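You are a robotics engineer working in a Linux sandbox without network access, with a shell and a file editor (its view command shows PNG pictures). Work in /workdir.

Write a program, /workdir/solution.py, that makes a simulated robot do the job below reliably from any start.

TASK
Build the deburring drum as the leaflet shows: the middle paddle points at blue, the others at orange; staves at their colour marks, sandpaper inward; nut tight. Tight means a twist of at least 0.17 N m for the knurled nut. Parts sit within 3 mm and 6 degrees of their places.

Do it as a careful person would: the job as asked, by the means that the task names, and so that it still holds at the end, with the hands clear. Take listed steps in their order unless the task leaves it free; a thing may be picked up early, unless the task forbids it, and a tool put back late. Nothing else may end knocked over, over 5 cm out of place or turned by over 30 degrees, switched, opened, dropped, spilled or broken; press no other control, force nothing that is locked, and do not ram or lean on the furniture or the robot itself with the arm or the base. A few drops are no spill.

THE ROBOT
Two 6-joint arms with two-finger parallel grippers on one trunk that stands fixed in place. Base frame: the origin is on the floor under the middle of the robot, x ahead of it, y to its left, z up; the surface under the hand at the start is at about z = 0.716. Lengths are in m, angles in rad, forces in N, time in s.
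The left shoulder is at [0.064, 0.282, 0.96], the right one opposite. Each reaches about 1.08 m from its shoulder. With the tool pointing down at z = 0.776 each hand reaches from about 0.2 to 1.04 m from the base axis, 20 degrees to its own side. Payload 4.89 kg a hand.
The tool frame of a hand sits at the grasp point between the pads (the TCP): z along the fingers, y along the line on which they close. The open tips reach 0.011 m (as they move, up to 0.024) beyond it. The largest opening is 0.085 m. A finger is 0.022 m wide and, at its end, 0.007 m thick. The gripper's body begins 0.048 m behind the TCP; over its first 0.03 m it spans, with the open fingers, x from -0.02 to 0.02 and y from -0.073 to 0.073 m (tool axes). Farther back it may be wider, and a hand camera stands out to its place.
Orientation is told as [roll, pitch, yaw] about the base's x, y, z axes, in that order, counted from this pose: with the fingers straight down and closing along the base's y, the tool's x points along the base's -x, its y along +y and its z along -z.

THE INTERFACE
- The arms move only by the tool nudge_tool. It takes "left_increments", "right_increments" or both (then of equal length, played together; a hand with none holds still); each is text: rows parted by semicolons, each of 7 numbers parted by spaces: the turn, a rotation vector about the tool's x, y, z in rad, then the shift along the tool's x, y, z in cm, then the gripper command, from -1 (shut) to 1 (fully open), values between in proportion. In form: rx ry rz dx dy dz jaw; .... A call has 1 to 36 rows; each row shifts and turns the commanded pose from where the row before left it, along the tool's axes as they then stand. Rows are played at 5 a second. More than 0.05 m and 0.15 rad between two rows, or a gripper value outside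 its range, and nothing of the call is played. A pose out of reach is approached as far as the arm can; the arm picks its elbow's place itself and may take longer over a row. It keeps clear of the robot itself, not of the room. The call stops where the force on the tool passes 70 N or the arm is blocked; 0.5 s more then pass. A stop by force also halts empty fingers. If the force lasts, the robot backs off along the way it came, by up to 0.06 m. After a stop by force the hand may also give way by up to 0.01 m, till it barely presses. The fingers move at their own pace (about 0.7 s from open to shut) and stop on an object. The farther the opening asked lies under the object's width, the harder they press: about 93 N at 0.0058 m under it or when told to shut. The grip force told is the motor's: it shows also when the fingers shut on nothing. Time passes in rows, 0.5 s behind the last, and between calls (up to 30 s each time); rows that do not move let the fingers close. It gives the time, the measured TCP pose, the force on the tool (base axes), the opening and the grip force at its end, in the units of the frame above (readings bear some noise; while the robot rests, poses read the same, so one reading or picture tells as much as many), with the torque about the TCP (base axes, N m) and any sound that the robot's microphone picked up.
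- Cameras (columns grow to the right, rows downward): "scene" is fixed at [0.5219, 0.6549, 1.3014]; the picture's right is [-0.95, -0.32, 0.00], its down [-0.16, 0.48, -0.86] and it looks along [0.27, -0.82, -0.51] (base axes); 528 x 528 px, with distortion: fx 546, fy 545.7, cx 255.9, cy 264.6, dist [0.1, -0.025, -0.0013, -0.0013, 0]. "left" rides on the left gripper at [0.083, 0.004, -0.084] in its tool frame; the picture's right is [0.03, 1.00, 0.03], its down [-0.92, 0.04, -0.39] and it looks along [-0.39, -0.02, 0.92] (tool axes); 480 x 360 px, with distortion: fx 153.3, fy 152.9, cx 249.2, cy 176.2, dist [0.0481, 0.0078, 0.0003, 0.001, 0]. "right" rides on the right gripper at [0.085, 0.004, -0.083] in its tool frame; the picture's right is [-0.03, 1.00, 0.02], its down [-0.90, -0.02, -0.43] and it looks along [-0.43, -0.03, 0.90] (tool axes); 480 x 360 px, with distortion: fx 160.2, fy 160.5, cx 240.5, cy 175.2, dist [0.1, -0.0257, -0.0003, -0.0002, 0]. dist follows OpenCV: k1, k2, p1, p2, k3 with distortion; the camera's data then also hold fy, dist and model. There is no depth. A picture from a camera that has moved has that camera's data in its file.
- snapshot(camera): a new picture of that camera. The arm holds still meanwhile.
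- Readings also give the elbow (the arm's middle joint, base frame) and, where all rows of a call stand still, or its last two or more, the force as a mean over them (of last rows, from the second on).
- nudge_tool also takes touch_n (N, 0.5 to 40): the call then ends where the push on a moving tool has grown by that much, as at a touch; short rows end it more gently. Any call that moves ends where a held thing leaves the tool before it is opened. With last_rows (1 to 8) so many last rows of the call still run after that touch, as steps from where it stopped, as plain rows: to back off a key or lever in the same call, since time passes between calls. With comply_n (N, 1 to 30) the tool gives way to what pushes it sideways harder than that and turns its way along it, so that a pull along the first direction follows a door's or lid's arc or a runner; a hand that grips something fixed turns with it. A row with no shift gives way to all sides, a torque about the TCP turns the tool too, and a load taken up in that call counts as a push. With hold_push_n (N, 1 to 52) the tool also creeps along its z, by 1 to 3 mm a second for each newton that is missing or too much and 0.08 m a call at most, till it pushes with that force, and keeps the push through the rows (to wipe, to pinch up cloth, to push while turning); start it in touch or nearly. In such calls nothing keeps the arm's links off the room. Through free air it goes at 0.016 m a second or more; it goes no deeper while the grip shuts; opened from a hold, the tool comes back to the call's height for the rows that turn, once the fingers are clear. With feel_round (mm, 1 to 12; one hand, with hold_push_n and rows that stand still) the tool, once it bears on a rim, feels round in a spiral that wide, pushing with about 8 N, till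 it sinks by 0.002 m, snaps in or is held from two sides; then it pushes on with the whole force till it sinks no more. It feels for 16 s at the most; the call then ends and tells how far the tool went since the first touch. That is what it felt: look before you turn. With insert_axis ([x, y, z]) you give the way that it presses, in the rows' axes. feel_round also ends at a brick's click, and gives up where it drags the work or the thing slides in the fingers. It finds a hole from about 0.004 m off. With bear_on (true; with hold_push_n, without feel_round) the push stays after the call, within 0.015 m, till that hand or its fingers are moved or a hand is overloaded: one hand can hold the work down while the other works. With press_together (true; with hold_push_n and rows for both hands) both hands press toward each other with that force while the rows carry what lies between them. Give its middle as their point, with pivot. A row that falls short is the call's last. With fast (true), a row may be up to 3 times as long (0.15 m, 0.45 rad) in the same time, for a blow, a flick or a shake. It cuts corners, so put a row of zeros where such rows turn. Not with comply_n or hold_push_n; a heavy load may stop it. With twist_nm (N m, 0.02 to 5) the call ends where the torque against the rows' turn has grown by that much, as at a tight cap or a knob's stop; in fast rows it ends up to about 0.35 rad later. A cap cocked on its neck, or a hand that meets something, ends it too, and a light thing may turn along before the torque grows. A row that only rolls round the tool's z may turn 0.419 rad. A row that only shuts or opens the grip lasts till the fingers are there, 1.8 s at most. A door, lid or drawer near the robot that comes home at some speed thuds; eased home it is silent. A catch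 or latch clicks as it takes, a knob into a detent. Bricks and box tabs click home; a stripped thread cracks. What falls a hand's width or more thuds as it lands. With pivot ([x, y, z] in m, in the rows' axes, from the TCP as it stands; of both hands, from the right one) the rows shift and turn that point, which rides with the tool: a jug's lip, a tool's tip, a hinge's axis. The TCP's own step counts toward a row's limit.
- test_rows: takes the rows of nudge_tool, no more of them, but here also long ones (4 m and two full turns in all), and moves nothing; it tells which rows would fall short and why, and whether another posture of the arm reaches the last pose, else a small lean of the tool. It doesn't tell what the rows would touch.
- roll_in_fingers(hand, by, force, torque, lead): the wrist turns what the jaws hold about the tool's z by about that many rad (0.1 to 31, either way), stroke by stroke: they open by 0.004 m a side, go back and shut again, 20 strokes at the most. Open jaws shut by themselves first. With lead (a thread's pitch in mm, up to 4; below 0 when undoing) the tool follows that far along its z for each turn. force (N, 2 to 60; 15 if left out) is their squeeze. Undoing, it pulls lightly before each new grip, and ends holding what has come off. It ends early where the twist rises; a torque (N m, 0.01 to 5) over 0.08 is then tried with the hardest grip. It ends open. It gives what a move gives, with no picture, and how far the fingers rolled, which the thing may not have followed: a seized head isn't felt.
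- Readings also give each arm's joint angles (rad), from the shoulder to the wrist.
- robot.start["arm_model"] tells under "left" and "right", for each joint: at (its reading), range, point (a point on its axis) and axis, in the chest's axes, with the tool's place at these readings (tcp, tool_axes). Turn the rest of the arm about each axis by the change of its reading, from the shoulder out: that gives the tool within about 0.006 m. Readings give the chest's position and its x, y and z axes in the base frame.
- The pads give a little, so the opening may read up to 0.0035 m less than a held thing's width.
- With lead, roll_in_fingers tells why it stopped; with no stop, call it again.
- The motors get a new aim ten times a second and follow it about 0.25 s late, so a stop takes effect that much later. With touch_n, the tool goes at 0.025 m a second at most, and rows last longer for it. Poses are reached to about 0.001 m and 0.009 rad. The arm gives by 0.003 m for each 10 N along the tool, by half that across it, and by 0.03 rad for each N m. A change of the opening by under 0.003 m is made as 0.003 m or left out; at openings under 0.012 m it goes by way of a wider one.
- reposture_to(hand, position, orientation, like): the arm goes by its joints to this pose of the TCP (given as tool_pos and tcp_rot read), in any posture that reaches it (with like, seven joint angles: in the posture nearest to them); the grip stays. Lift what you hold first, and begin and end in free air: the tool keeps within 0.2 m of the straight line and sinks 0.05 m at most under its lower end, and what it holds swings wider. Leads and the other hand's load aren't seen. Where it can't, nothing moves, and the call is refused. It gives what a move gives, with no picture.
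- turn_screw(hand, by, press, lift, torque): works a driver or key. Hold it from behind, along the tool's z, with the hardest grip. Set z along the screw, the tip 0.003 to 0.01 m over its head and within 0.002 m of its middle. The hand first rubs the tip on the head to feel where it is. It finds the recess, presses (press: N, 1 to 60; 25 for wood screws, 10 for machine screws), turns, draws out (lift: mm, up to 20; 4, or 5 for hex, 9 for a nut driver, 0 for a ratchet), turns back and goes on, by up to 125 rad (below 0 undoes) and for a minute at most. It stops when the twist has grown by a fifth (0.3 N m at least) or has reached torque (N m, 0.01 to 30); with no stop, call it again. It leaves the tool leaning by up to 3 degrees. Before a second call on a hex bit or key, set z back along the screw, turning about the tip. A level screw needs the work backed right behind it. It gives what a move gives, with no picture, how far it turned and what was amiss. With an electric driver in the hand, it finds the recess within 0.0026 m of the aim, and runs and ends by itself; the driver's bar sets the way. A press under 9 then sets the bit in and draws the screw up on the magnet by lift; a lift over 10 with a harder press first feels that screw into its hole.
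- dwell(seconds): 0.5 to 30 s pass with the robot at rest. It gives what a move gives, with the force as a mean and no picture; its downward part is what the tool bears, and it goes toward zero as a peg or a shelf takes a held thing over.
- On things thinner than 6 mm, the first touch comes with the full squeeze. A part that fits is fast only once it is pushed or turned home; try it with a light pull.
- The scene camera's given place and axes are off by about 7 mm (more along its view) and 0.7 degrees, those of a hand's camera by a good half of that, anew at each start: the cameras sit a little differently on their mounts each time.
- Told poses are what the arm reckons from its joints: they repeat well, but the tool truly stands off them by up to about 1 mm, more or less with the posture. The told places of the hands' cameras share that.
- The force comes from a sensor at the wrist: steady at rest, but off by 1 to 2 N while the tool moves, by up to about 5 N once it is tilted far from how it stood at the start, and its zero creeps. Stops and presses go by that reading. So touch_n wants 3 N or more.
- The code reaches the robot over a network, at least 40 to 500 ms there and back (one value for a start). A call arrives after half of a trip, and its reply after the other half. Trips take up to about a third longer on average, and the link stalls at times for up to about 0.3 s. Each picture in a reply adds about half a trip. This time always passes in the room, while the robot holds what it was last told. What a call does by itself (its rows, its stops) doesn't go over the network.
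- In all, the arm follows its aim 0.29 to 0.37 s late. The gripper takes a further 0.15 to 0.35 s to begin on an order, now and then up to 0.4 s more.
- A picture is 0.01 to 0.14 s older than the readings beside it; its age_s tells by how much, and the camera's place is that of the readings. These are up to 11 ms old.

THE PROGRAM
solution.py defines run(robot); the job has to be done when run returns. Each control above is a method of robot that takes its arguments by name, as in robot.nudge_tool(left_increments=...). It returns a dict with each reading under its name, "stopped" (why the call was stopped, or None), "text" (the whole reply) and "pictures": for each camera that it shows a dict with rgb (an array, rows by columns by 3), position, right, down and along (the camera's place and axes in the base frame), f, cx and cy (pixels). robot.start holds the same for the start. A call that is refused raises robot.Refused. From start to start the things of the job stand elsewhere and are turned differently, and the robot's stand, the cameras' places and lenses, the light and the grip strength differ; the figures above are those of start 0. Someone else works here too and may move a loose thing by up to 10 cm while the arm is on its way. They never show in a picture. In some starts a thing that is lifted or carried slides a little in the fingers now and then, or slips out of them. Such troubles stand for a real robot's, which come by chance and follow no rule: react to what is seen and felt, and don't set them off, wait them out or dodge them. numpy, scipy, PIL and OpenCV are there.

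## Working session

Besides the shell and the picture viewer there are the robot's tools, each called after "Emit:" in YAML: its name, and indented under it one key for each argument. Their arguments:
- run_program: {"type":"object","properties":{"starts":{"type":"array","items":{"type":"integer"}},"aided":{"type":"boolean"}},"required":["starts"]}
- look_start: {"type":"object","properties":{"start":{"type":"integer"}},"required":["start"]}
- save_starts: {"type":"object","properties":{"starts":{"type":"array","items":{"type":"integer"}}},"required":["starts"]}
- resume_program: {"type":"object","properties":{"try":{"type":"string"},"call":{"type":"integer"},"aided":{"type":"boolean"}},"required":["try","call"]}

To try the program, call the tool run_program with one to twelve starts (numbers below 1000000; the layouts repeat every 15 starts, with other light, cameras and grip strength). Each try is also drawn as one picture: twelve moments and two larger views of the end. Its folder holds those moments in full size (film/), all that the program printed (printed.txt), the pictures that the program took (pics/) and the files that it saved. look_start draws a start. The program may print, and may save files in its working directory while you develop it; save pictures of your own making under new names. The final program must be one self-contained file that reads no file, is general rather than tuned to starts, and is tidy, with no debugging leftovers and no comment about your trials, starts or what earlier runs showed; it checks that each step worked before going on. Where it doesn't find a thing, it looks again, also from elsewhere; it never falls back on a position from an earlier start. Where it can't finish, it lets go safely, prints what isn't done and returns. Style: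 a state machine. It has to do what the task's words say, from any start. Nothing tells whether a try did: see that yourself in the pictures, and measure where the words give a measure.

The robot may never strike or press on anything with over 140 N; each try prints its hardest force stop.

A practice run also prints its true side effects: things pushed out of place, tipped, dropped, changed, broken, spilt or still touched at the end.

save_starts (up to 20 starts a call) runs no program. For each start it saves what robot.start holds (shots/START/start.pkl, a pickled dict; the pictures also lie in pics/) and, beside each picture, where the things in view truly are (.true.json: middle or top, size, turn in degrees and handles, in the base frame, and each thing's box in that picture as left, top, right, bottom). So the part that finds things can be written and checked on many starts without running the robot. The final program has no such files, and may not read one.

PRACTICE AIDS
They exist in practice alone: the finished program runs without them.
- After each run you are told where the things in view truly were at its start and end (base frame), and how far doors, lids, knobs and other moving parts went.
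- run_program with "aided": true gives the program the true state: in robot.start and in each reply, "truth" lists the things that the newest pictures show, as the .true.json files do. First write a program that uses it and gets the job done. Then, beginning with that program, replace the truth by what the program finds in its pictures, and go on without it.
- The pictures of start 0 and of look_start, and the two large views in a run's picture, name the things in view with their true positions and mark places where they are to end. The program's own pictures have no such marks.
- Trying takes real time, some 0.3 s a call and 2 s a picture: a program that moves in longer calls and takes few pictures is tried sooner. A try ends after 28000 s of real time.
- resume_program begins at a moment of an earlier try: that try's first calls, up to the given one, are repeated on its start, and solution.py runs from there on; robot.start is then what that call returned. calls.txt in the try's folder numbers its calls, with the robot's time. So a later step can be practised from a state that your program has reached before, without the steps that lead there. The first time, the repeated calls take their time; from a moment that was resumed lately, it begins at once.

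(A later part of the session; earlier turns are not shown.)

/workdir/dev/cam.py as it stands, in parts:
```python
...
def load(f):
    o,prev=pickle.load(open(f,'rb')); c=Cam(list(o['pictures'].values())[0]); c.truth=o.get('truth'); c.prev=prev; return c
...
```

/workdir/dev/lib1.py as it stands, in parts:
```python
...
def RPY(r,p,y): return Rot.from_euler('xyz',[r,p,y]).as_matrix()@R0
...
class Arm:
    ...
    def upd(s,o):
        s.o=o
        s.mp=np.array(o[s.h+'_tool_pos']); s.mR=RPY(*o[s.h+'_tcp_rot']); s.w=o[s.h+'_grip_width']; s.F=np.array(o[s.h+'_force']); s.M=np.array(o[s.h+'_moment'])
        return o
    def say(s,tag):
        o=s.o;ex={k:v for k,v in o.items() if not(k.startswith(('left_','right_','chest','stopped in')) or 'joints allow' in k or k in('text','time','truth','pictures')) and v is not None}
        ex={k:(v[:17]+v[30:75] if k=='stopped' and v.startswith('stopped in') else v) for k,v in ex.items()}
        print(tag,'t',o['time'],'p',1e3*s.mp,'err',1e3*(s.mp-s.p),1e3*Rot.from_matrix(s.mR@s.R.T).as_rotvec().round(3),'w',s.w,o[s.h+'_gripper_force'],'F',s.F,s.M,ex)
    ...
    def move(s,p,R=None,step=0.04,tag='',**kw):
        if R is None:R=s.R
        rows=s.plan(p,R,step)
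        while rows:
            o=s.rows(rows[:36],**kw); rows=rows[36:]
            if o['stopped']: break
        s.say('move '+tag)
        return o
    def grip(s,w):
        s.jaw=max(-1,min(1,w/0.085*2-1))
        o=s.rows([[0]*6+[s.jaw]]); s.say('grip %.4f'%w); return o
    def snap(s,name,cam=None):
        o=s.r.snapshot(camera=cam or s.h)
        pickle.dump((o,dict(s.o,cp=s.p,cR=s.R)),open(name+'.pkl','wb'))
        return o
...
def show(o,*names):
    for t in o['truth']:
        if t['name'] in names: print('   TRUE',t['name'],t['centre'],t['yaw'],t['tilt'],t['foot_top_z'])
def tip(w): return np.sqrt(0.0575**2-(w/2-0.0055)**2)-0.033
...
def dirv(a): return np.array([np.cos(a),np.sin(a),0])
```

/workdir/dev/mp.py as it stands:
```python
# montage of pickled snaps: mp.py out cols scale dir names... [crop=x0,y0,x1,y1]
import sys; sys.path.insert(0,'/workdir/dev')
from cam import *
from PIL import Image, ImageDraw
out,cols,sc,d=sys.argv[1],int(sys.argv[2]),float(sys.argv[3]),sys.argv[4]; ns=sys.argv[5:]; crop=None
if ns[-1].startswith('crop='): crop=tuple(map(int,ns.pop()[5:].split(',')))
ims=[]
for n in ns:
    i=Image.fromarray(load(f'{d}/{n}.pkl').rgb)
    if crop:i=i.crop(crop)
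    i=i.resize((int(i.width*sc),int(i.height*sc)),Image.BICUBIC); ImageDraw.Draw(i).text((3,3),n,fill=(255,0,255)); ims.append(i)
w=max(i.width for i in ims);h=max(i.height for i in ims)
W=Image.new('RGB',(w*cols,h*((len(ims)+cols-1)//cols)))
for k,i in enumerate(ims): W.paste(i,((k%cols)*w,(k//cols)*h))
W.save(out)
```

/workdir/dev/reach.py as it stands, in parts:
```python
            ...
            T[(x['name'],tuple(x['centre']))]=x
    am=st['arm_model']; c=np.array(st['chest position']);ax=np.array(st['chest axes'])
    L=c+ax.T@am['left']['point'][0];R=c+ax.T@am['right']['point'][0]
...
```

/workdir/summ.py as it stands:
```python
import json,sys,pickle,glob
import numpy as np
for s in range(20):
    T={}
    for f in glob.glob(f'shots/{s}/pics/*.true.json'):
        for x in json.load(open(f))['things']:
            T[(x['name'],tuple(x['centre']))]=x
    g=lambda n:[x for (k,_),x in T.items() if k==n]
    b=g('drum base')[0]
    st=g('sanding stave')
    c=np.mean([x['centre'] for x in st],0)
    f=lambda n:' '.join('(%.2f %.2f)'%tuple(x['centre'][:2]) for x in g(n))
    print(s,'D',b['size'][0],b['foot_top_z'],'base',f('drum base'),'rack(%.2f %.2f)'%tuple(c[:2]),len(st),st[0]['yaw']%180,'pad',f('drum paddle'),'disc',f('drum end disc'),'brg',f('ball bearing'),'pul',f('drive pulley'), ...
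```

View /workdir/v/a.png

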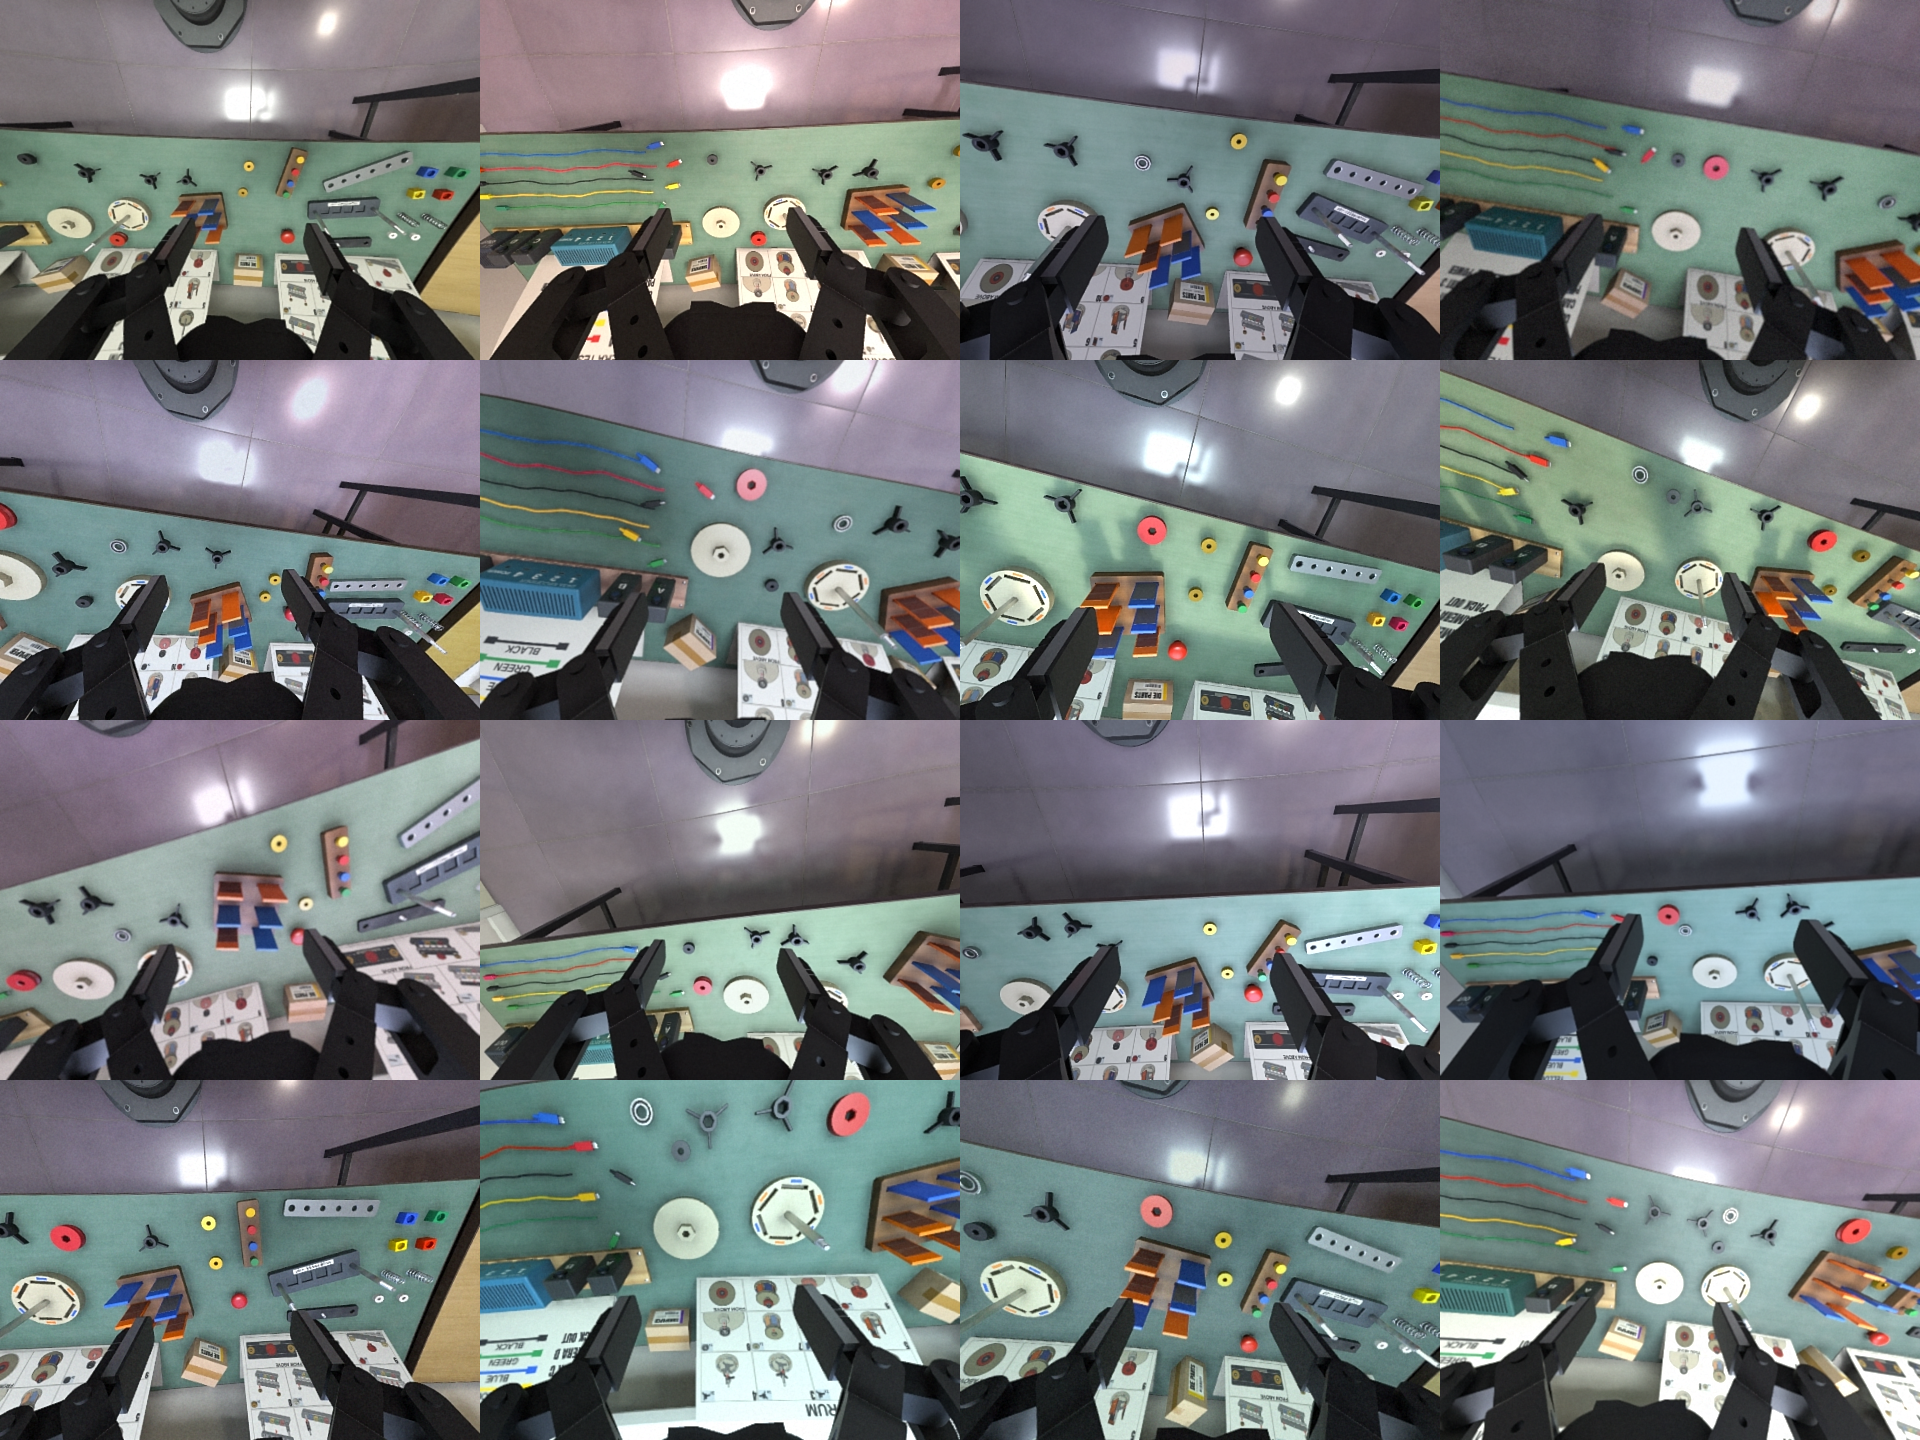

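```bash
cd /workdir && grep -n -E "snapshot" runs/010_start7/calls.txt | tail -8 | cut -c1-150; grep -E "PLAN|DEPTH|TRUE drum base" runs/010_start7/printed.txt; python summ.py | cut -c1-230; python - <<'E'
import pickle,numpy as np
for s in range(20):
    st=pickle.load(open(f'/workdir/shots/{s}/start.pkl','rb'))
    print(s,st['left_joint angles'],st['right_tool_pos'],st['chest position'],st['pictures']['left']['f'],st['pictures']['right']['f'],st['pictures']['scene']['position'])
E
```

```text
149:149 229.3 s snapshot
199:199 294.9 s snapshot
211:211 319.1 s snapshot
219:219 329.7 s snapshot
231:231 350.9 s snapshot
239:239 361.6 s snapshot
251:251 382.4 s snapshot
295:295 436.9 s snapshot
PLAN (np.float64(0.8335763274367355), np.float64(1.3264502315156907), np.float64(-1.4259339988793673), np.float64(-0.4363323129985824))
DEPTH [-0.432 -0.607 16.135]
   TRUE drum base [0.787, -0.028, 0.794] 158.0 0 [0.713, 0.876]
PLAN (np.float64(0.7463741317101537), np.float64(1.3264502315156907), np.float64(-0.3787364476827696), np.float64(-0.4363323129985824))
DEPTH [-0.554 -0.008 15.635]
   TRUE drum base [0.788, -0.029, 0.794] 158.0 0 [0.713, 0.876]
PLAN (np.float64(0.7535031935347438), np.float64(-1.8151424220741024), np.float64(-1.425933998879367), np.float64(-0.4363323129985824))
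DEPTH [ 0.284  0.29  15.535]
   TRUE drum base [0.788, -0.029, 0.794] 158.0 0 [0.713, 0.876]
PLAN (np.float64(0.872768862998899), np.float64(1.3264502315156907), np.float64(0.6684611035138296), np.float64(-0.4363323129985824))
DEPTH [ 1.097  1.476 -1.365]
   TRUE drum base [0.891, -0.052, 0.794] 125.0 0 [0.713, 0.876]
   TRUE drum base [0.891, -0.052, 0.794] 125.0 0 [0.713, 0.876]
0 D 0.115 [0.716, 0.862] base (0.86 -0.08) rack(0.84 0.16) 6 97.0 pad (0.73 0.11) (0.73 0.00) (0.72 -0.16) disc (0.90 -0.27) brg (0.94 0.05) pul (0.96 -0.15) nut (0.68 -0.28) {0}
1 D 0.12 [0.716, 0.867] base (0.87 -0.03) rack(0.90 0.18) 6 113.0 pad (0.76 0.21) (0.70 -0.00) (0.69 -0.13) disc (0.85 -0.31) brg (0.72 0.14) pul (0.67 -0.24) nut (0.66 -0.32) {0}
2 D 0.128 [0.721, 0.883] base (0.78 -0.07) rack(0.85 0.13) 6 106.0 pad (0.68 0.12) (0.64 -0.01) (0.68 -0.21) disc (0.69 -0.34) brg (0.63 -0.10) pul (0.55 -0.29) nut (0.78 -0.22) {0}
3 D 0.124 [0.72, 0.877] base (0.73 -0.21) rack(0.75 0.00) 6 90.0 pad (0.56 -0.50) (0.54 -0.10) (0.54 -0.24) disc (0.73 -0.42) brg (0.48 -0.37) pul (0.59 0.06) nut (0.52 -0.30) {0}
4 D 0.122 [0.716, 0.871] base (0.89 0.24) rack(0.74 0.45) 6 81.0 pad (0.76 0.28) (0.71 0.14) (0.70 0.05) disc (0.90 0.05) brg (0.79 0.17) pul (0.88 -0.07) nut (0.76 -0.11) {0}
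5 D 0.121 [0.711, 0.864] base (0.93 0.10) rack(0.90 0.31) 6 113.0 pad (0.79 0.15) (0.73 0.07) (0.74 -0.02) disc (0.95 -0.09) brg (0.81 -0.17) pul (0.76 -0.21) nut (0.92 -0.26) {0}
6 D 0.13 [0.718, 0.883] base (0.74 -0.11) rack(0.76 0.13) 6 100.0 pad (0.60 0.13) (0.60 -0.25) (0.59 -0.13) disc (0.77 -0.31) brg (0.57 -0.35) pul (0.60 -0.03) nut (0.62 -0.30) {0}
7 D 0.129 [0.713, 0.876] base (0.79 -0.11) rack(0.76 0.17) 6 75.0 pad (0.59 -0.32) (0.64 -0.03) (0.61 -0.19) disc (0.79 -0.30) brg (0.59 -0.14) pul (0.62 0.15) nut (0.67 -0.15) {0}
8 D 0.121 [0.729, 0.883] base (0.87 0.07) rack(0.87 0.27) 6 103.0 pad (0.72 0.16) (0.79 -0.09) (0.76 -0.00) disc (0.97 -0.12) brg (1.01 0.02) pul (0.72 0.07) nut (0.79 -0.19) {0}
9 D 0.115 [0.716, 0.861] base (0.82 -0.27) rack(0.87 -0.02) 6 64.0 pad (0.77 0.07) (0.68 -0.15) (0.68 -0.34) disc (0.73 -0.48) brg (0.57 -0.41) pul (0.60 -0.24) nut (0.59 -0.36) {0}
10 D 0.114 [0.727, 0.872] base (0.91 0.04) rack(0.79 0.29) 6 87.0 pad (0.70 0.01) (0.81 0.07) (0.82 -0.10) disc (0.95 -0.11) brg (0.73 -0.12) pul (0.80 0.14) nut (0.78 -0.15) {0}
11 D 0.119 [0.725, 0.876] base (0.82 0.03) rack(0.90 0.28) 6 54.0 pad (0.76 0.28) (0.71 0.19) (0.77 -0.11) disc (0.88 -0.21) brg (0.90 -0.08) pul (0.65 -0.26) nut (0.66 -0.08) {0}
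12 D 0.116 [0.72, 0.867] base (0.83 0.18) rack(0.71 0.37) 6 113.0 pad (0.68 0.19) (0.76 -0.12) (0.65 0.02) disc (0.84 -0.00) brg (0.72 0.00) pul (0.59 0.13) nut (0.85 -0.10) {0}
13 D 0.119 [0.724, 0.875] base (0.79 -0.20) rack(0.82 -0.05) 6 87.0 pad (0.64 0.07) (0.64 -0.09) (0.66 -0.32) disc (0.76 -0.41) brg (0.56 -0.15) pul (0.54 -0.24) nut (0.55 -0.37) {0}
14 D 0.122 [0.717, 0.871] base (0.87 -0.07) rack(0.87 0.11) 6 98.0 pad (0.67 -0.30) (0.62 0.02) (0.73 -0.02) disc (0.88 -0.24) brg (0.75 -0.12) pul (0.65 0.18) nut (0.72 0.13) {0}
15 D 0.115 [0.716, 0.862] base (0.86 -0.08) rack(0.84 0.16) 6 97.0 pad (0.73 0.11) (0.73 0.00) (0.72 -0.16) disc (0.90 -0.27) brg (0.94 0.05) pul (0.96 -0.15) nut (0.68 -0.28) {0}
16 D 0.12 [0.716, 0.867] base (0.87 -0.03) rack(0.90 0.18) 6 113.0 pad (0.76 0.21) (0.70 -0.00) (0.69 -0.13) disc (0.85 -0.31) brg (0.72 0.14) pul (0.67 -0.24) nut (0.66 -0.32) {0}
17 D 0.128 [0.721, 0.883] base (0.78 -0.07) rack(0.85 0.13) 6 106.0 pad (0.68 0.12) (0.64 -0.01) (0.68 -0.21) disc (0.69 -0.34) brg (0.63 -0.10) pul (0.55 -0.29) nut (0.78 -0.22) {0}
18 D 0.124 [0.72, 0.877] base (0.73 -0.21) rack(0.75 0.00) 6 90.0 pad (0.56 -0.50) (0.54 -0.10) (0.54 -0.24) disc (0.73 -0.42) brg (0.48 -0.37) pul (0.59 0.06) nut (0.52 -0.30) {0}
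19 D 0.122 [0.716, 0.871] base (0.89 0.24) rack(0.74 0.45) 6 81.0 pad (0.76 0.28) (0.71 0.14) (0.70 0.05) disc (0.90 0.05) brg (0.79 0.17) pul (0.88 -0.07) nut (0.76 -0.11) {0}
0 [-0.03, 0.18, 0.0, 1.623, 1.803, 1.573, -0.028] [0.6224, -0.2491, 1.0412] [-0.0001, 0.0001, 0.96] 153.3 160.2 [0.5219 0.6549 1.3014]
1 [0.108, 0.318, 0.0, 1.573, 1.89, 1.571, 0.108] [0.6103, -0.3195, 1.0165] [0.0, -0.0, 0.96] 191.4 187.1 [ 0.3183 -0.1047  2.0176]
2 [0.272, 0.183, 0.0, 1.796, 1.979, 1.571, 0.272] [0.5919, -0.3579, 1.0066] [-0.0, -0.0001, 0.96] 149.8 181.2 [0.5174 0.4247 1.5139]
3 [0.333, 0.194, 0.0, 1.595, 1.789, 1.571, 0.333] [0.5272, -0.2903, 1.0071] [0.0, -0.0002, 0.9601] 218.5 166.2 [0.6544 0.4889 1.3215]
4 [-0.258, 0.239, 0.0, 1.691, 1.93, 1.571, -0.257] [0.5592, -0.0397, 0.9832] [-0.0, -0.0001, 0.9598] 181.4 165.1 [ 0.6819 -0.2796  1.5584]
5 [-0.129, 0.042, 0.0, 1.838, 1.88, 1.571, -0.129] [0.5464, -0.1287, 1.0404] [-0.0, 0.0002, 0.9599] 194.2 204.5 [ 0.5976 -0.9684  1.5019]
6 [0.005, 0.045, 0.0, 1.724, 1.77, 1.571, 0.005] [0.6887, -0.2591, 1.0474] [0.0, 0.0, 0.9601] 187.2 206.2 [ 0.2855 -0.5835  1.4374]
7 [0.099, 0.323, 0.0, 1.644, 1.969, 1.571, 0.099] [0.6357, -0.2853, 1.0263] [-0.0, -0.0, 0.9599] 174.9 157.8 [ 0.5388 -0.0176  1.6908]
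8 [-0.237, 0.239, 0.0, 1.707, 1.946, 1.571, -0.239] [0.6097, -0.1783, 0.9909] [-0.0, -0.0001, 0.9601] 165.7 196.9 [ 0.644  -0.3637  1.5555]
9 [0.419, 0.3, 0.0, 1.525, 1.827, 1.571, 0.419] [0.6058, -0.4496, 0.9947] [0.0001, 0.0001, 0.96] 188.9 176.7 [0.4953 0.0086 1.6497]
10 [-0.038, 0.155, 0.0, 1.737, 1.892, 1.571, -0.038] [0.6802, -0.2018, 1.0204] [-0.0003, -0.0002, 0.9601] 177.3 166.2 [0.5773 0.5225 1.5105]
11 [0.035, 0.154, 0.0, 1.609, 1.763, 1.571, 0.033] [0.6407, -0.2517, 0.997] [-0.0001, 0.0, 0.96] 179.7 192.8 [0.3911 1.0067 1.4663]
12 [-0.485, -0.037, 0.0, 1.845, 1.808, 1.571, -0.483] [0.5556, -0.0752, 1.0605] [0.0001, 0.0001, 0.9602] 171.2 189.6 [ 0.532  -0.4857  1.4014]
13 [0.297, 0.171, 0.0, 1.689, 1.861, 1.571, 0.297] [0.4851, -0.3826, 0.9701] [0.0002, 0.0, 0.9601] 169.4 176.4 [ 0.4959 -0.006   1.6712]
14 [0.056, 0.281, 0.0, 1.56, 1.841, 1.571, 0.054] [0.5352, -0.1682, 0.9968] [-0.0001, -0.0001, 0.96] 184.6 195.6 [ 0.4806 -0.5752  1.4368]
15 [0.223, 0.251, 0.0, 1.749, 2.0, 1.571, 0.223] [0.6379, -0.3703, 0.9888] [0.0, -0.0, 0.96] 161.5 191.0 [0.5136 0.3473 1.554 ]
16 [0.14, 0.244, 0.0, 1.728, 1.972, 1.571, 0.138] [0.5805, -0.2964, 0.9977] [0.0002, 0.0002, 0.9599] 172.9 183.2 [0.5216 0.8441 1.655 ]
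17 [-0.003, 0.353, 0.0, 1.501, 1.855, 1.571, -0.003] [0.5835, -0.2487, 0.9758] [0.0, 0.0001, 0.9602] 193.2 168.2 [ 0.4882 -0.009   1.7046]
18 [0.202, 0.248, 0.0, 1.607, 1.859, 1.571, 0.201] [0.5485, -0.2881, 1.0028] [0.0001, -0.0001, 0.9599] 158.0 167.7 [ 0.4589 -0.1171  1.7226]
19 [-0.405, -0.07, 0.0, 1.943, 1.873, 1.571, -0.405] [0.551, -0.1004, 1.0445] [-0.0, 0.0, 0.9601] 187.6 180.0 [ 0.3708 -1.1235  1.666 ]
```

```bash
cd /workdir && python dev/mp.py v/a.png 3 1.3 runs/005_start7 h0 h1 h2 h3 h4 h5
```

```text
(no output)
```

View /workdir/v/a.png

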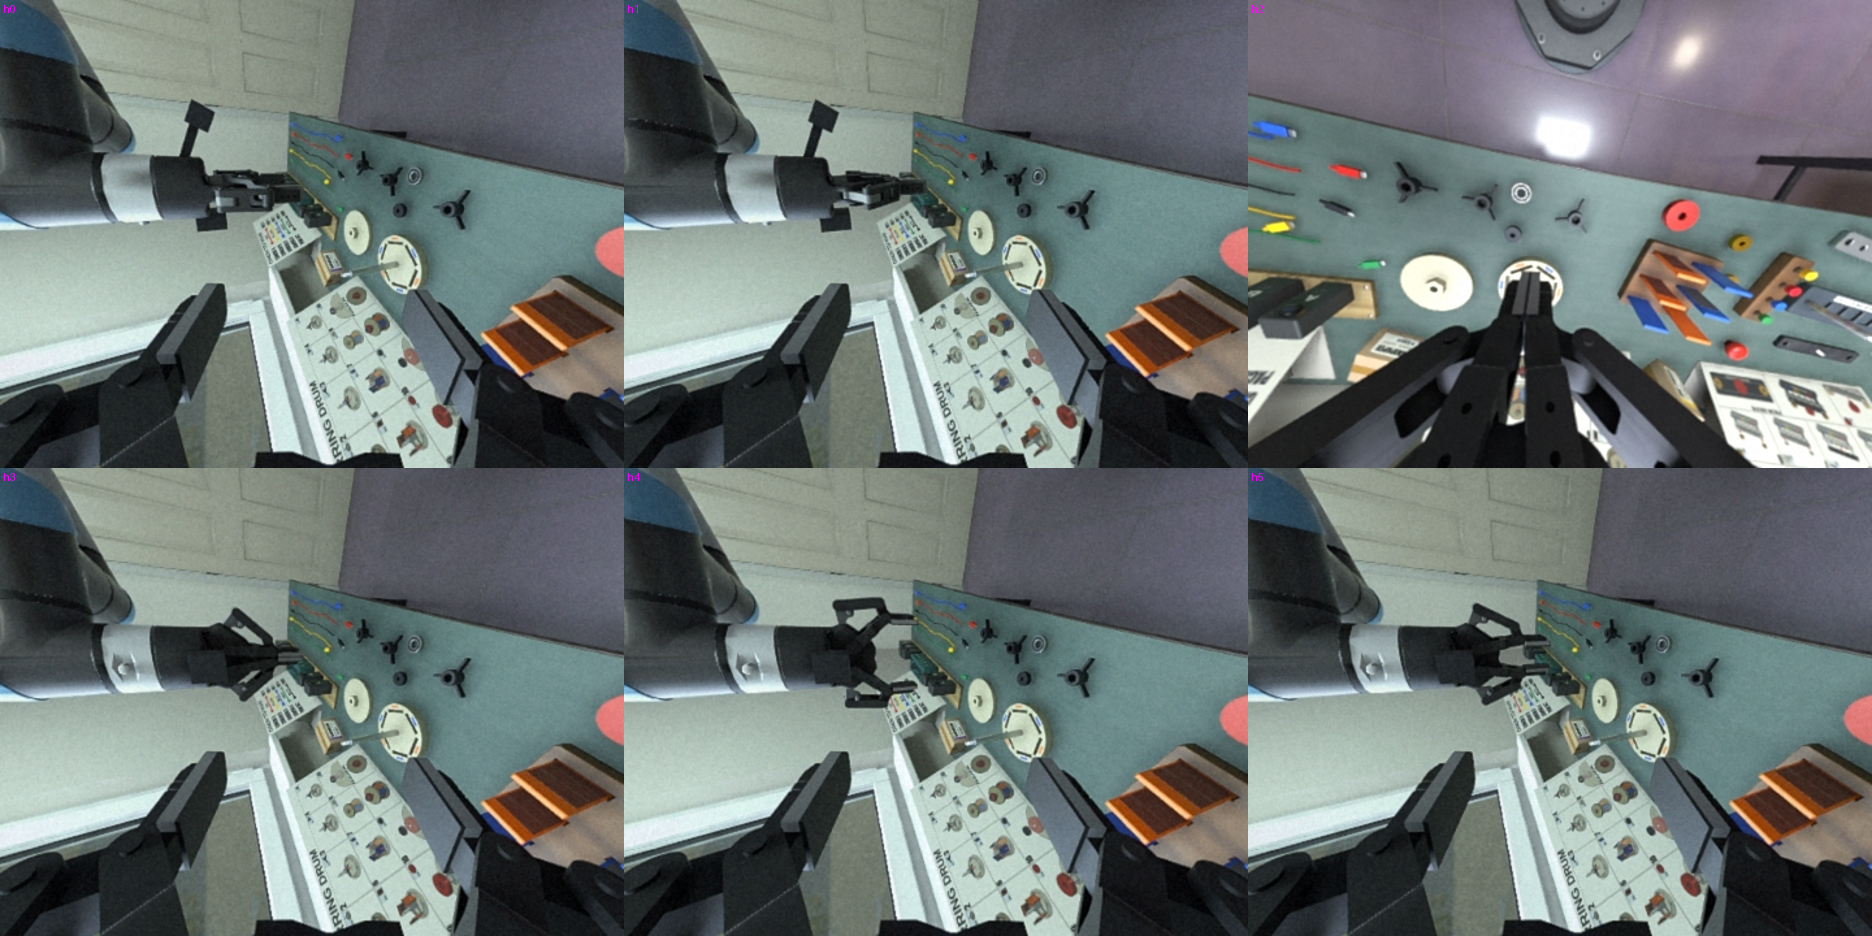

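```bash
mkdir -p /workdir/src && cd /workdir && cat > src/a_geom.py <<'E'
"""Builds the deburring drum with two arms and their hand cameras.

Lengths are in metres unless a name says mm; a pose is a 4 x 4 matrix in the base frame.
"""
import itertools

import cv2
import numpy as np
from scipy.spatial.transform import Rotation

MM = 0.001
DEG = np.pi / 180
UP = np.array([0.0, 0.0, 1.0])
SIDES = ("left", "right")


class Trouble(Exception):
    """A step did not work; the state machine looks again and retries."""


# ---------------------------------------------------------------- geometry

def pose(rotation=np.eye(3), position=(0, 0, 0)):
    rotation, position = np.asarray(rotation, float), np.asarray(position, float)
    out = np.zeros(np.broadcast_shapes(rotation.shape[:-2], position.shape[:-1]) + (4, 4))
    out[..., :3, :3], out[..., :3, 3], out[..., 3, 3] = rotation, position, 1
    return out


def vector(x=0.0, y=0.0, z=0.0):
    return np.stack(np.broadcast_arrays(x, y, z), -1).astype(float)


def shift(x=0.0, y=0.0, z=0.0):
    return pose(position=vector(x, y, z))


def turn(x=0.0, y=0.0, z=0.0):
    """The pose that turns by this rotation vector."""
    v = vector(x, y, z)
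    return pose(Rotation.from_rotvec(v.reshape(-1, 3)).as_matrix().reshape(v.shape[:-1] + (3, 3)))


def inverse(p):
    back = np.swapaxes(p[..., :3, :3], -1, -2)
    return pose(back, -(back @ p[..., :3, 3:])[..., 0])


def carry(p, points):
    """Points given in the frame of pose p, in the frame that p is given in."""
    return points @ np.swapaxes(p[..., :3, :3], -1, -2) + p[..., None, :3, 3]


def rotvec(p):
    return Rotation.from_matrix(p[..., :3, :3]).as_rotvec()


def length(v):
    return np.linalg.norm(v, axis=-1)


def unit(v):
    return v / np.maximum(length(v), 1e-12)[..., None]


def dot(a, b):
    return (a * b).sum(-1)


def wrap(angle, period=2 * np.pi):
    return (angle + period / 2) % period - period / 2


def yaw_of(p):
    return np.arctan2(p[..., 1, 0], p[..., 0, 0])


def grid(*axes):
    """Every combination of the values on the axes, as one flat array for each axis."""
    return [a.ravel() for a in np.meshgrid(*axes, indexing="ij")]


FINGERS_DOWN = turn(y=np.pi)


def leaning(yaw, lean):
    """A hand with level jaws; a lean above 0 tips it over toward `yaw` with the camera on top."""
    return turn(z=yaw) @ turn(y=lean) @ FINGERS_DOWN


# -------------------------------------------------------------- kinematics

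class Linkage:
    """Closed-form kinematics of one arm in the posture family that it starts in.

    A posture is (heading, radius and height of the wrist, pitch, swing, roll).
    """

    def __init__(self, start, side):
        model = start["arm_model"][side]
        points, axes = np.array(model["point"]), np.array(model["axis"])
        self.root = np.array(start["chest position"]) + points[0] @ np.array(start["chest axes"])
        self.span = length(np.cross(points[[3, 4]] - points[[1, 3]], axes[1])).sum()
        self.offset = (points[5] - points[0]) @ axes[1]
        self.neck = abs((points[6] - points[5]) @ axes[5])
        self.hand = abs((model["tcp"] - points[5]) @ axes[6])
        self.most_roll = model["range"][6][1]

    @staticmethod
    def _plane(heading):
        return vector(np.cos(heading), np.sin(heading)), vector(-np.sin(heading), np.cos(heading))

    def posture(self, tool):
        x, y, z = tool[..., :3, 0], tool[..., :3, 1], tool[..., :3, 2]
        centre = tool[..., :3, 3] - self.hand * z - self.root
        skew = np.arcsin(np.clip(self.offset / length(centre[..., :2]), -1, 1))
        heading = np.arctan2(centre[..., 1], centre[..., 0]) - skew
        out, across = self._plane(heading)
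        neck = unit(np.cross(z, across))
        wrist = centre - self.neck * neck
        return np.stack([heading, dot(wrist, out), wrist[..., 2],
                         np.arctan2(neck[..., 2], dot(neck, out)),
                         np.arcsin(np.clip(dot(z, across), -1, 1)),
                         np.arctan2(-dot(y, neck), -dot(x, neck))], -1)

    def _wrist(self, posture):
        heading, radius, height, pitch = np.moveaxis(posture[..., :4, None], -2, 0)
        out, across = self._plane(heading[..., 0])
        return self.root + radius * out + height * UP, np.cos(pitch) * out + np.sin(pitch) * UP, across

    def tool(self, posture):
        wrist, neck, across = self._wrist(posture)
        swing, roll = posture[..., 4:5], posture[..., 5:6]
        z = np.cos(swing) * np.cross(across, neck) + np.sin(swing) * across
        x = np.sin(roll) * np.cross(z, neck) - np.cos(roll) * neck
        return pose(np.stack([x, np.cross(z, x), z], -1), wrist + self.neck * neck + self.hand * z)

    def knuckles(self, posture):
        """Middles of the round housings of the wrist joints."""
        wrist, neck, across = self._wrist(posture)
        return np.stack([wrist + self.neck * neck, wrist, wrist - self.offset / 2 * across,
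                         wrist - self.offset * across], -2)

    def slack(self, posture):
        """How far the arm is from being stretched out; below 0 where the posture won't do."""
        slack = self.span - 0.006 - np.hypot(posture[..., 1], posture[..., 2])
        fine = ((posture[..., 1] > 0.25) & (posture[..., 3] > -0.9) & (posture[..., 3] < 1.5)
                & (abs(posture[..., 4]) < 1.15) & (abs(posture[..., 5]) < self.most_roll - 0.08))
        return np.where(fine, slack, -1.0)
E
cat > dev/t_kin.py <<'E'
exec(open('/workdir/src/a_geom.py').read())
import pickle,glob
np.set_printoptions(precision=3,suppress=True,linewidth=160)
st=pickle.load(open('/workdir/shots/7/start.pkl','rb'))
for f in sorted(glob.glob('/workdir/runs/005_start7/*.pkl'))[::4]+glob.glob('/workdir/runs/010_start7/h*.pkl'):
    o,r=pickle.load(open(f,'rb'))
    for side in SIDES:
        K=Linkage(st,side)
        T=pose(Rotation.from_euler('xyz',r[side+'_tcp_rot']).as_matrix(),r[side+'_tool_pos'])@FINGERS_DOWN
        q=K.posture(T);j=np.array(r[side+'_joint angles'])
        if abs(q[3:]).max()>.3:print(side,q,'joints',j[[0,3,5,6]],round(j[4]-j[1]-j[3],3),abs(K.tool(q)-T).max().round(9),K.slack(q).round(3))
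print(K.__dict__)
E
python dev/t_kin.py
```

```text
left [ 0.435  0.378  0.332  0.    -0.    -0.435] joints [-0.435  1.817  1.571 -0.435] 0.0 0.121531755 0.308
right [ 0.186  0.621  0.182  0.002  0.003 -2.588] joints [0.187 1.312 1.567 2.588] 0.003 0.131652194 0.163
left [ 0.435  0.378  0.332  0.    -0.    -0.435] joints [-0.435  1.817  1.571 -0.435] 0.0 0.121521043 0.308
left [ 0.434  0.378  0.332  0.    -0.    -0.434] joints [-0.435  1.817  1.571 -0.435] 0.0 0.12154169 0.308
right [ 0.294  0.533  0.026  0.575 -0.164 -0.25 ] joints [0.295 1.719 1.737 0.251] 0.574 0.128205167 0.277
left [ 0.434  0.378  0.332  0.    -0.    -0.434] joints [-0.435  1.817  1.571 -0.435] 0.0 0.121536724 0.308
right [-0.018  0.624  0.047  0.004  0.006 -1.949] joints [-0.017  1.396  1.566  1.95 ] 0.003 0.1339513 0.185
left [ 0.434  0.378  0.332  0.    -0.    -0.434] joints [-0.435  1.817  1.571 -0.435] 0.0 0.121546654 0.308
right [-0.015  0.483 -0.064  0.698  0.004  0.007] joints [-0.016  1.864  1.566 -0.007] 0.698 0.133957638 0.323
left [ 0.434  0.378  0.332  0.    -0.    -0.434] joints [-0.435  1.817  1.571 -0.435] 0.0 0.121547429 0.308
right [ 0.188  0.407  0.012 -0.001  0.002 -2.584] joints [0.188 2.101 1.569 2.585] 0.002 0.131599784 0.404
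left [ 0.166  0.435  0.226 -0.408 -1.161 -0.433] joints [-0.168  1.855  0.412 -0.435] -0.408 0.132136166 -1.0
right [ 0.318  0.511  0.282  0.004  0.003 -0.314] joints [0.318 1.552 1.569 0.314] 0.003 0.12724695 0.228
left [ 0.434  0.378  0.332  0.    -0.    -0.434] joints [-0.435  1.817  1.571 -0.435] 0.0 0.121547429 0.308
right [ 0.213  0.555  0.047  0.006 -0.001 -2.618] joints [0.213 1.642 1.571 2.616] 0.007 0.130948502 0.254
left [ 0.435  0.378  0.332  0.    -0.    -0.435] joints [-0.435  1.817  1.571 -0.435] 0.0 0.121531755 0.308
right [ 0.397  0.586  0.047  0.004 -0.001 -2.799] joints [0.396 1.536 1.571 2.798] 0.003 0.123540977 0.223
left [ 0.434  0.378  0.332  0.    -0.    -0.434] joints [-0.435  1.817  1.571 -0.435] 0.0 0.121536724 0.308
right [ 0.474  0.502 -0.024  0.451 -0.215 -0.425] joints [0.473 1.819 1.785 0.424] 0.45 0.119229564 0.308
left [ 0.434  0.378  0.332  0.    -0.    -0.434] joints [-0.435  1.817  1.571 -0.435] 0.0 0.12154169 0.308
right [ 0.613  0.614  0.047 -0.     0.005 -3.06 ] joints [0.613 1.436 1.566 3.06 ] 0.0 0.10955415 -1.0
left [-0.244  0.718  0.083  0.173 -0.402 -1.145] joints [ 0.244  0.972  1.168 -1.147] 0.173 0.130005972 0.089
right [-0.583  0.336  0.282  0.008 -0.001  0.585] joints [-0.583  2.011  1.573 -0.585] 0.007 0.111813978 0.373
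left [-0.544  0.76   0.147  0.165  0.409  1.179] joints [0.545 0.653 1.979 1.18 ] 0.164 0.114646235 0.037
right [-0.583  0.336  0.282  0.008 -0.001  0.585] joints [-0.583  2.011  1.573 -0.585] 0.007 0.111828107 0.373
left [-0.296  0.635  0.08   0.2   -0.392 -1.086] joints [ 0.295  1.344  1.178 -1.087] 0.2 0.128151583 0.171
right [-0.583  0.336  0.282  0.008 -0.001  0.585] joints [-0.583  2.011  1.573 -0.585] 0.007 0.111828107 0.373
left [-0.33   0.631  0.058  0.435 -0.023 -0.045] joints [ 0.33   1.368  1.548 -0.045] 0.437 0.126756188 0.178
right [-0.583  0.336  0.282  0.008 -0.001  0.585] joints [-0.583  2.011  1.573 -0.585] 0.007 0.111813978 0.373
{'root': array([ 0.06, -0.42,  0.96]), 'span': np.float64(0.8170018286408299), 'offset': np.float64(0.13397204999999995), 'neck': np.float64(0.09999008999999998), 'hand': np.float64(0.24211006), 'most_roll': 3.05433}
```

```bash
cd /workdir && python - <<'E'
s=open('src/a_geom.py').read()
s=s.replace("""        return self.root + radius * out + height * UP, np.cos(pitch) * out + np.sin(pitch) * UP, across
""","""        wrist = self.root + radius * out + self.offset * across + height * UP
        return wrist, np.cos(pitch) * out + np.sin(pitch) * UP, across
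""")
open('src/a_geom.py','w').write(s)
E
python dev/t_kin.py | tail -4
cat > dev/e2.py <<'E'
def tr(A,p,R,zmin=0,tag=''):
    K=A.K;q0=K.posture(pose(A.R,A.p));q1=K.posture(pose(R,p))
    assert K.slack(q1)>0,(q1,K.slack(q1))
    T=K.tool(np.linspace(q0,q1,100));n=int(max(length(np.diff(T[:,:3,3],axis=0)).max()/.04,length(rotvec(inverse(T[:-1])@T[1:])).max()/.13)*100)+2
    T=K.tool(np.linspace(q0,q1,n));T[:,2,3]=np.maximum(T[:,2,3],zmin);d=inverse(T[:-1])@T[1:]
    print('min z',T[:,2,3].min(),K.slack(K.posture(T)).min())
    rows=[[*rotvec(x),*(100*x[:3,3]),A.jaw] for x in d]
    while rows: A.rows(rows[:36]);rows=rows[36:]
    A.say('tr '+tag)
def mk(robot,h):
    A=Arm(robot,h);K=Linkage.__new__(Linkage);sg=1 if h=='left' else -1
    K.__dict__.update(root=np.array([.06,.42*sg,.96]),span=.817,offset=-sg*.134,neck=.1,hand=.2421,most_roll=3.054);A.K=K;A.jaw=A.w/.085*2-1;return A
offs=[(0,0),(1,0),(-1,0),(0,1),(0,-1),(1,1),(1,-1),(-1,1),(-1,-1),(2,0),(-2,0),(0,2),(0,-2)]
def seat(A,t,tol=.003,F=5):
    for o in offs:
        d=np.r_[o,0]*1e-3
        if any(o): A.move(A.p+UP*.003);A.move(np.r_[(t+d)[:2],A.p[2]])
        A.move(t+d-UP*.004,touch_n=F,step=.003);h=A.mp[2]-t[2]
        print('TRY',o,'high',round(h*1e3,1),(A.mp-t)[:2]*1e3,A.F,A.M)
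        if h<tol:return True
def run(robot):
    A=mk(robot,'right'); L=mk(robot,'left'); s=1.06
    z0=0.7127; b=np.array([0.7877,-0.029,z0]); D=np.radians
    th=D(-25);p1=1.326;p2=.668
    def ps(c,psi):
        R=RPY(0,th,psi)
        return c+UP*(0.088*s-0.013)+np.sign(th)*0.003*dirv(psi)-R[:,2]*tip(0.006)
    g=ps(np.array([0.768,0.205,z0+.005*s]),p1)
    L.move(L.p+UP*.03);tr(L,g+UP*.13,RPY(0,th,p1));L.move(g+UP*.03);L.move(g,touch_n=5,step=.005,tag='IN');L.grip(0.0)
    L.move(g+UP*.03,step=.01);L.move(g+UP*.19)
    t=ps(b+0.0485*dirv(D(308.3))+UP*.0055,p2)
    tr(L,t+UP*.18+[-.05,-.02,0],RPY(0,th,p2));L.move(t+UP*.12+[-.05,-.02,0]);L.move(t+UP*.11);L.move(t+UP*.1)
    seat(L,t);L.grip(0.014);L.move(t+UP*.11);L.move(L.p+[-.1,0,.03]);show(L.snap('k'),'drum base','sanding stave')
    tr(L,[.5,.5,1.0],RPY(0,0,0))
    for name,c,psi,th,w,zt,dz,psi2 in [('drum end disc',[.7881,-.2961],-7,0,.030,.016,.083,8.3),('ball bearing',[.5956,-.1351],0,0,.034,.002,.111,0),('drive pulley',[.619,.1515],30,0,.054,.003,.120,8.3),('knurled nut',[.673,-.150],0,0,.031,.004,.154,0)]:
        R=RPY(0,0,D(psi));g=np.r_[c,z0+zt+tip(w)];A.grip(w+.012)
        tr(A,g+UP*.2,R);A.move(g+UP*.05);A.snap(name[-3:]+'0');A.move(g,touch_n=5,step=.005);A.grip(0);A.move(g+UP*.19)
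        t=np.r_[b[:2],g[2]+dz*s];tr(A,np.r_[b[:2],g[2]+.175],RPY(0,0,D(psi2)));A.snap(name[-3:]+'1')
        if 'nut' in name: A.move(t-UP*.01,touch_n=4,step=.002);print('NUT high',A.mp-t);show(A.snap('nut2'),name,'drum base');break
        seat(A,t);A.snap(name[-3:]+'2');A.grip(w+.012);A.move(np.r_[A.p[:2],g[2]+.19]);show(A.snap(name[-3:]+'3'),name,'drum base')
    o=A.upd(robot.roll_in_fingers(hand='right',by=12,lead=2,torque=0.25));print(o['text']);show(A.snap('nut3'),'knurled nut','drum base','drive pulley','drum end disc')
    print(' '*3000)
E
cat src/a_geom.py dev/lib1.py dev/e2.py > solution.py
```

```text
right [-0.583  0.336  0.282  0.008 -0.001  0.585] joints [-0.583  2.011  1.573 -0.585] 0.007 0.0 0.373
left [-0.33   0.631  0.058  0.435 -0.023 -0.045] joints [ 0.33   1.368  1.548 -0.045] 0.437 0.0 0.178
right [-0.583  0.336  0.282  0.008 -0.001  0.585] joints [-0.583  2.011  1.573 -0.585] 0.007 0.0 0.373
{'root': array([ 0.06, -0.42,  0.96]), 'span': np.float64(0.8170018286408299), 'offset': np.float64(0.13397204999999995), 'neck': np.float64(0.09999008999999998), 'hand': np.float64(0.24211006), 'most_roll': 3.05433}
```

Emit:
resume_program:
  try: "010_start7"
  call: 239
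  aided: true

```text
start 7: the program ran to its end; ended at 646 s after 180 calls; force stops 0; side effects: the hand isn't clear of drum foot; picture: runs/011_start7/film.png
truly, at the start (base frame, m): drum base middle [0.788, -0.113, 0.794], turned 113.0 degrees; sanding stave middle [0.749, 0.127, 0.765], turned -105.0 degrees; sanding stave middle [0.768, 0.205, 0.765], turned -104.0 degrees; sanding stave middle [0.695, 0.14, 0.765], turned -104.0 degrees; sanding stave middle [0.715, 0.219, 0.765], turned 76.0 degrees; sanding stave middle [0.822, 0.192, 0.765], turned 76.0 degrees; sanding stave middle [0.802, 0.113, 0.765], turned 76.0 degrees; drum paddle middle [0.59, -0.315, 0.724], turned 113.0 degrees; drum paddle middle [0.641, -0.031, 0.724], turned -49.0 degrees; drum paddle middle [0.608, -0.194, 0.724], turned 54.0 degrees; drum end disc middle [0.788, -0.296, 0.727], turned -7.0 degrees; ball bearing middle [0.595, -0.135, 0.717], turned 106.0 degrees; drive pulley middle [0.619, 0.152, 0.721], turned -90.0 degrees; knurled nut middle [0.673, -0.15, 0.721], turned -12.0 degrees; thumb nut middle [0.666, 0.275, 0.721], turned -131.0 degrees; thumb nut middle [0.752, 0.287, 0.721], turned -94.0 degrees
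truly, at the end (base frame, m): drum base middle [0.788, -0.031, 0.794], turned 158.0 degrees; sanding stave middle [0.77, -0.077, 0.765], turned 159.0 degrees; sanding stave middle [0.818, -0.069, 0.765], turned -142.0 degrees; sanding stave middle [0.757, 0.007, 0.765], turned 38.0 degrees; sanding stave middle [0.74, -0.039, 0.765], turned 99.0 degrees; sanding stave middle [0.836, -0.024, 0.765], turned -82.0 degrees; sanding stave middle [0.806, 0.014, 0.765], turned -22.0 degrees; drum paddle middle [0.784, -0.039, 0.789], turned 158.0 degrees; drum paddle middle [0.796, -0.03, 0.745], turned -84.0 degrees; drum paddle middle [0.78, -0.033, 0.767], turned 104.0 degrees; drum end disc middle [0.788, -0.031, 0.818], turned -19.0 degrees; ball bearing middle [0.915, -0.193, 0.717], turned -68.0 degrees; drive pulley middle [0.93, 0.072, 0.721], turned -5.0 degrees; knurled nut middle [0.81, 0.02, 0.825], turned -82.0 degrees; stave rack middle [0.758, 0.166, 0.723], turned -104.0 degrees; leaflet middle [1.033, -0.077, 0.826], turned -97.0 degrees
```

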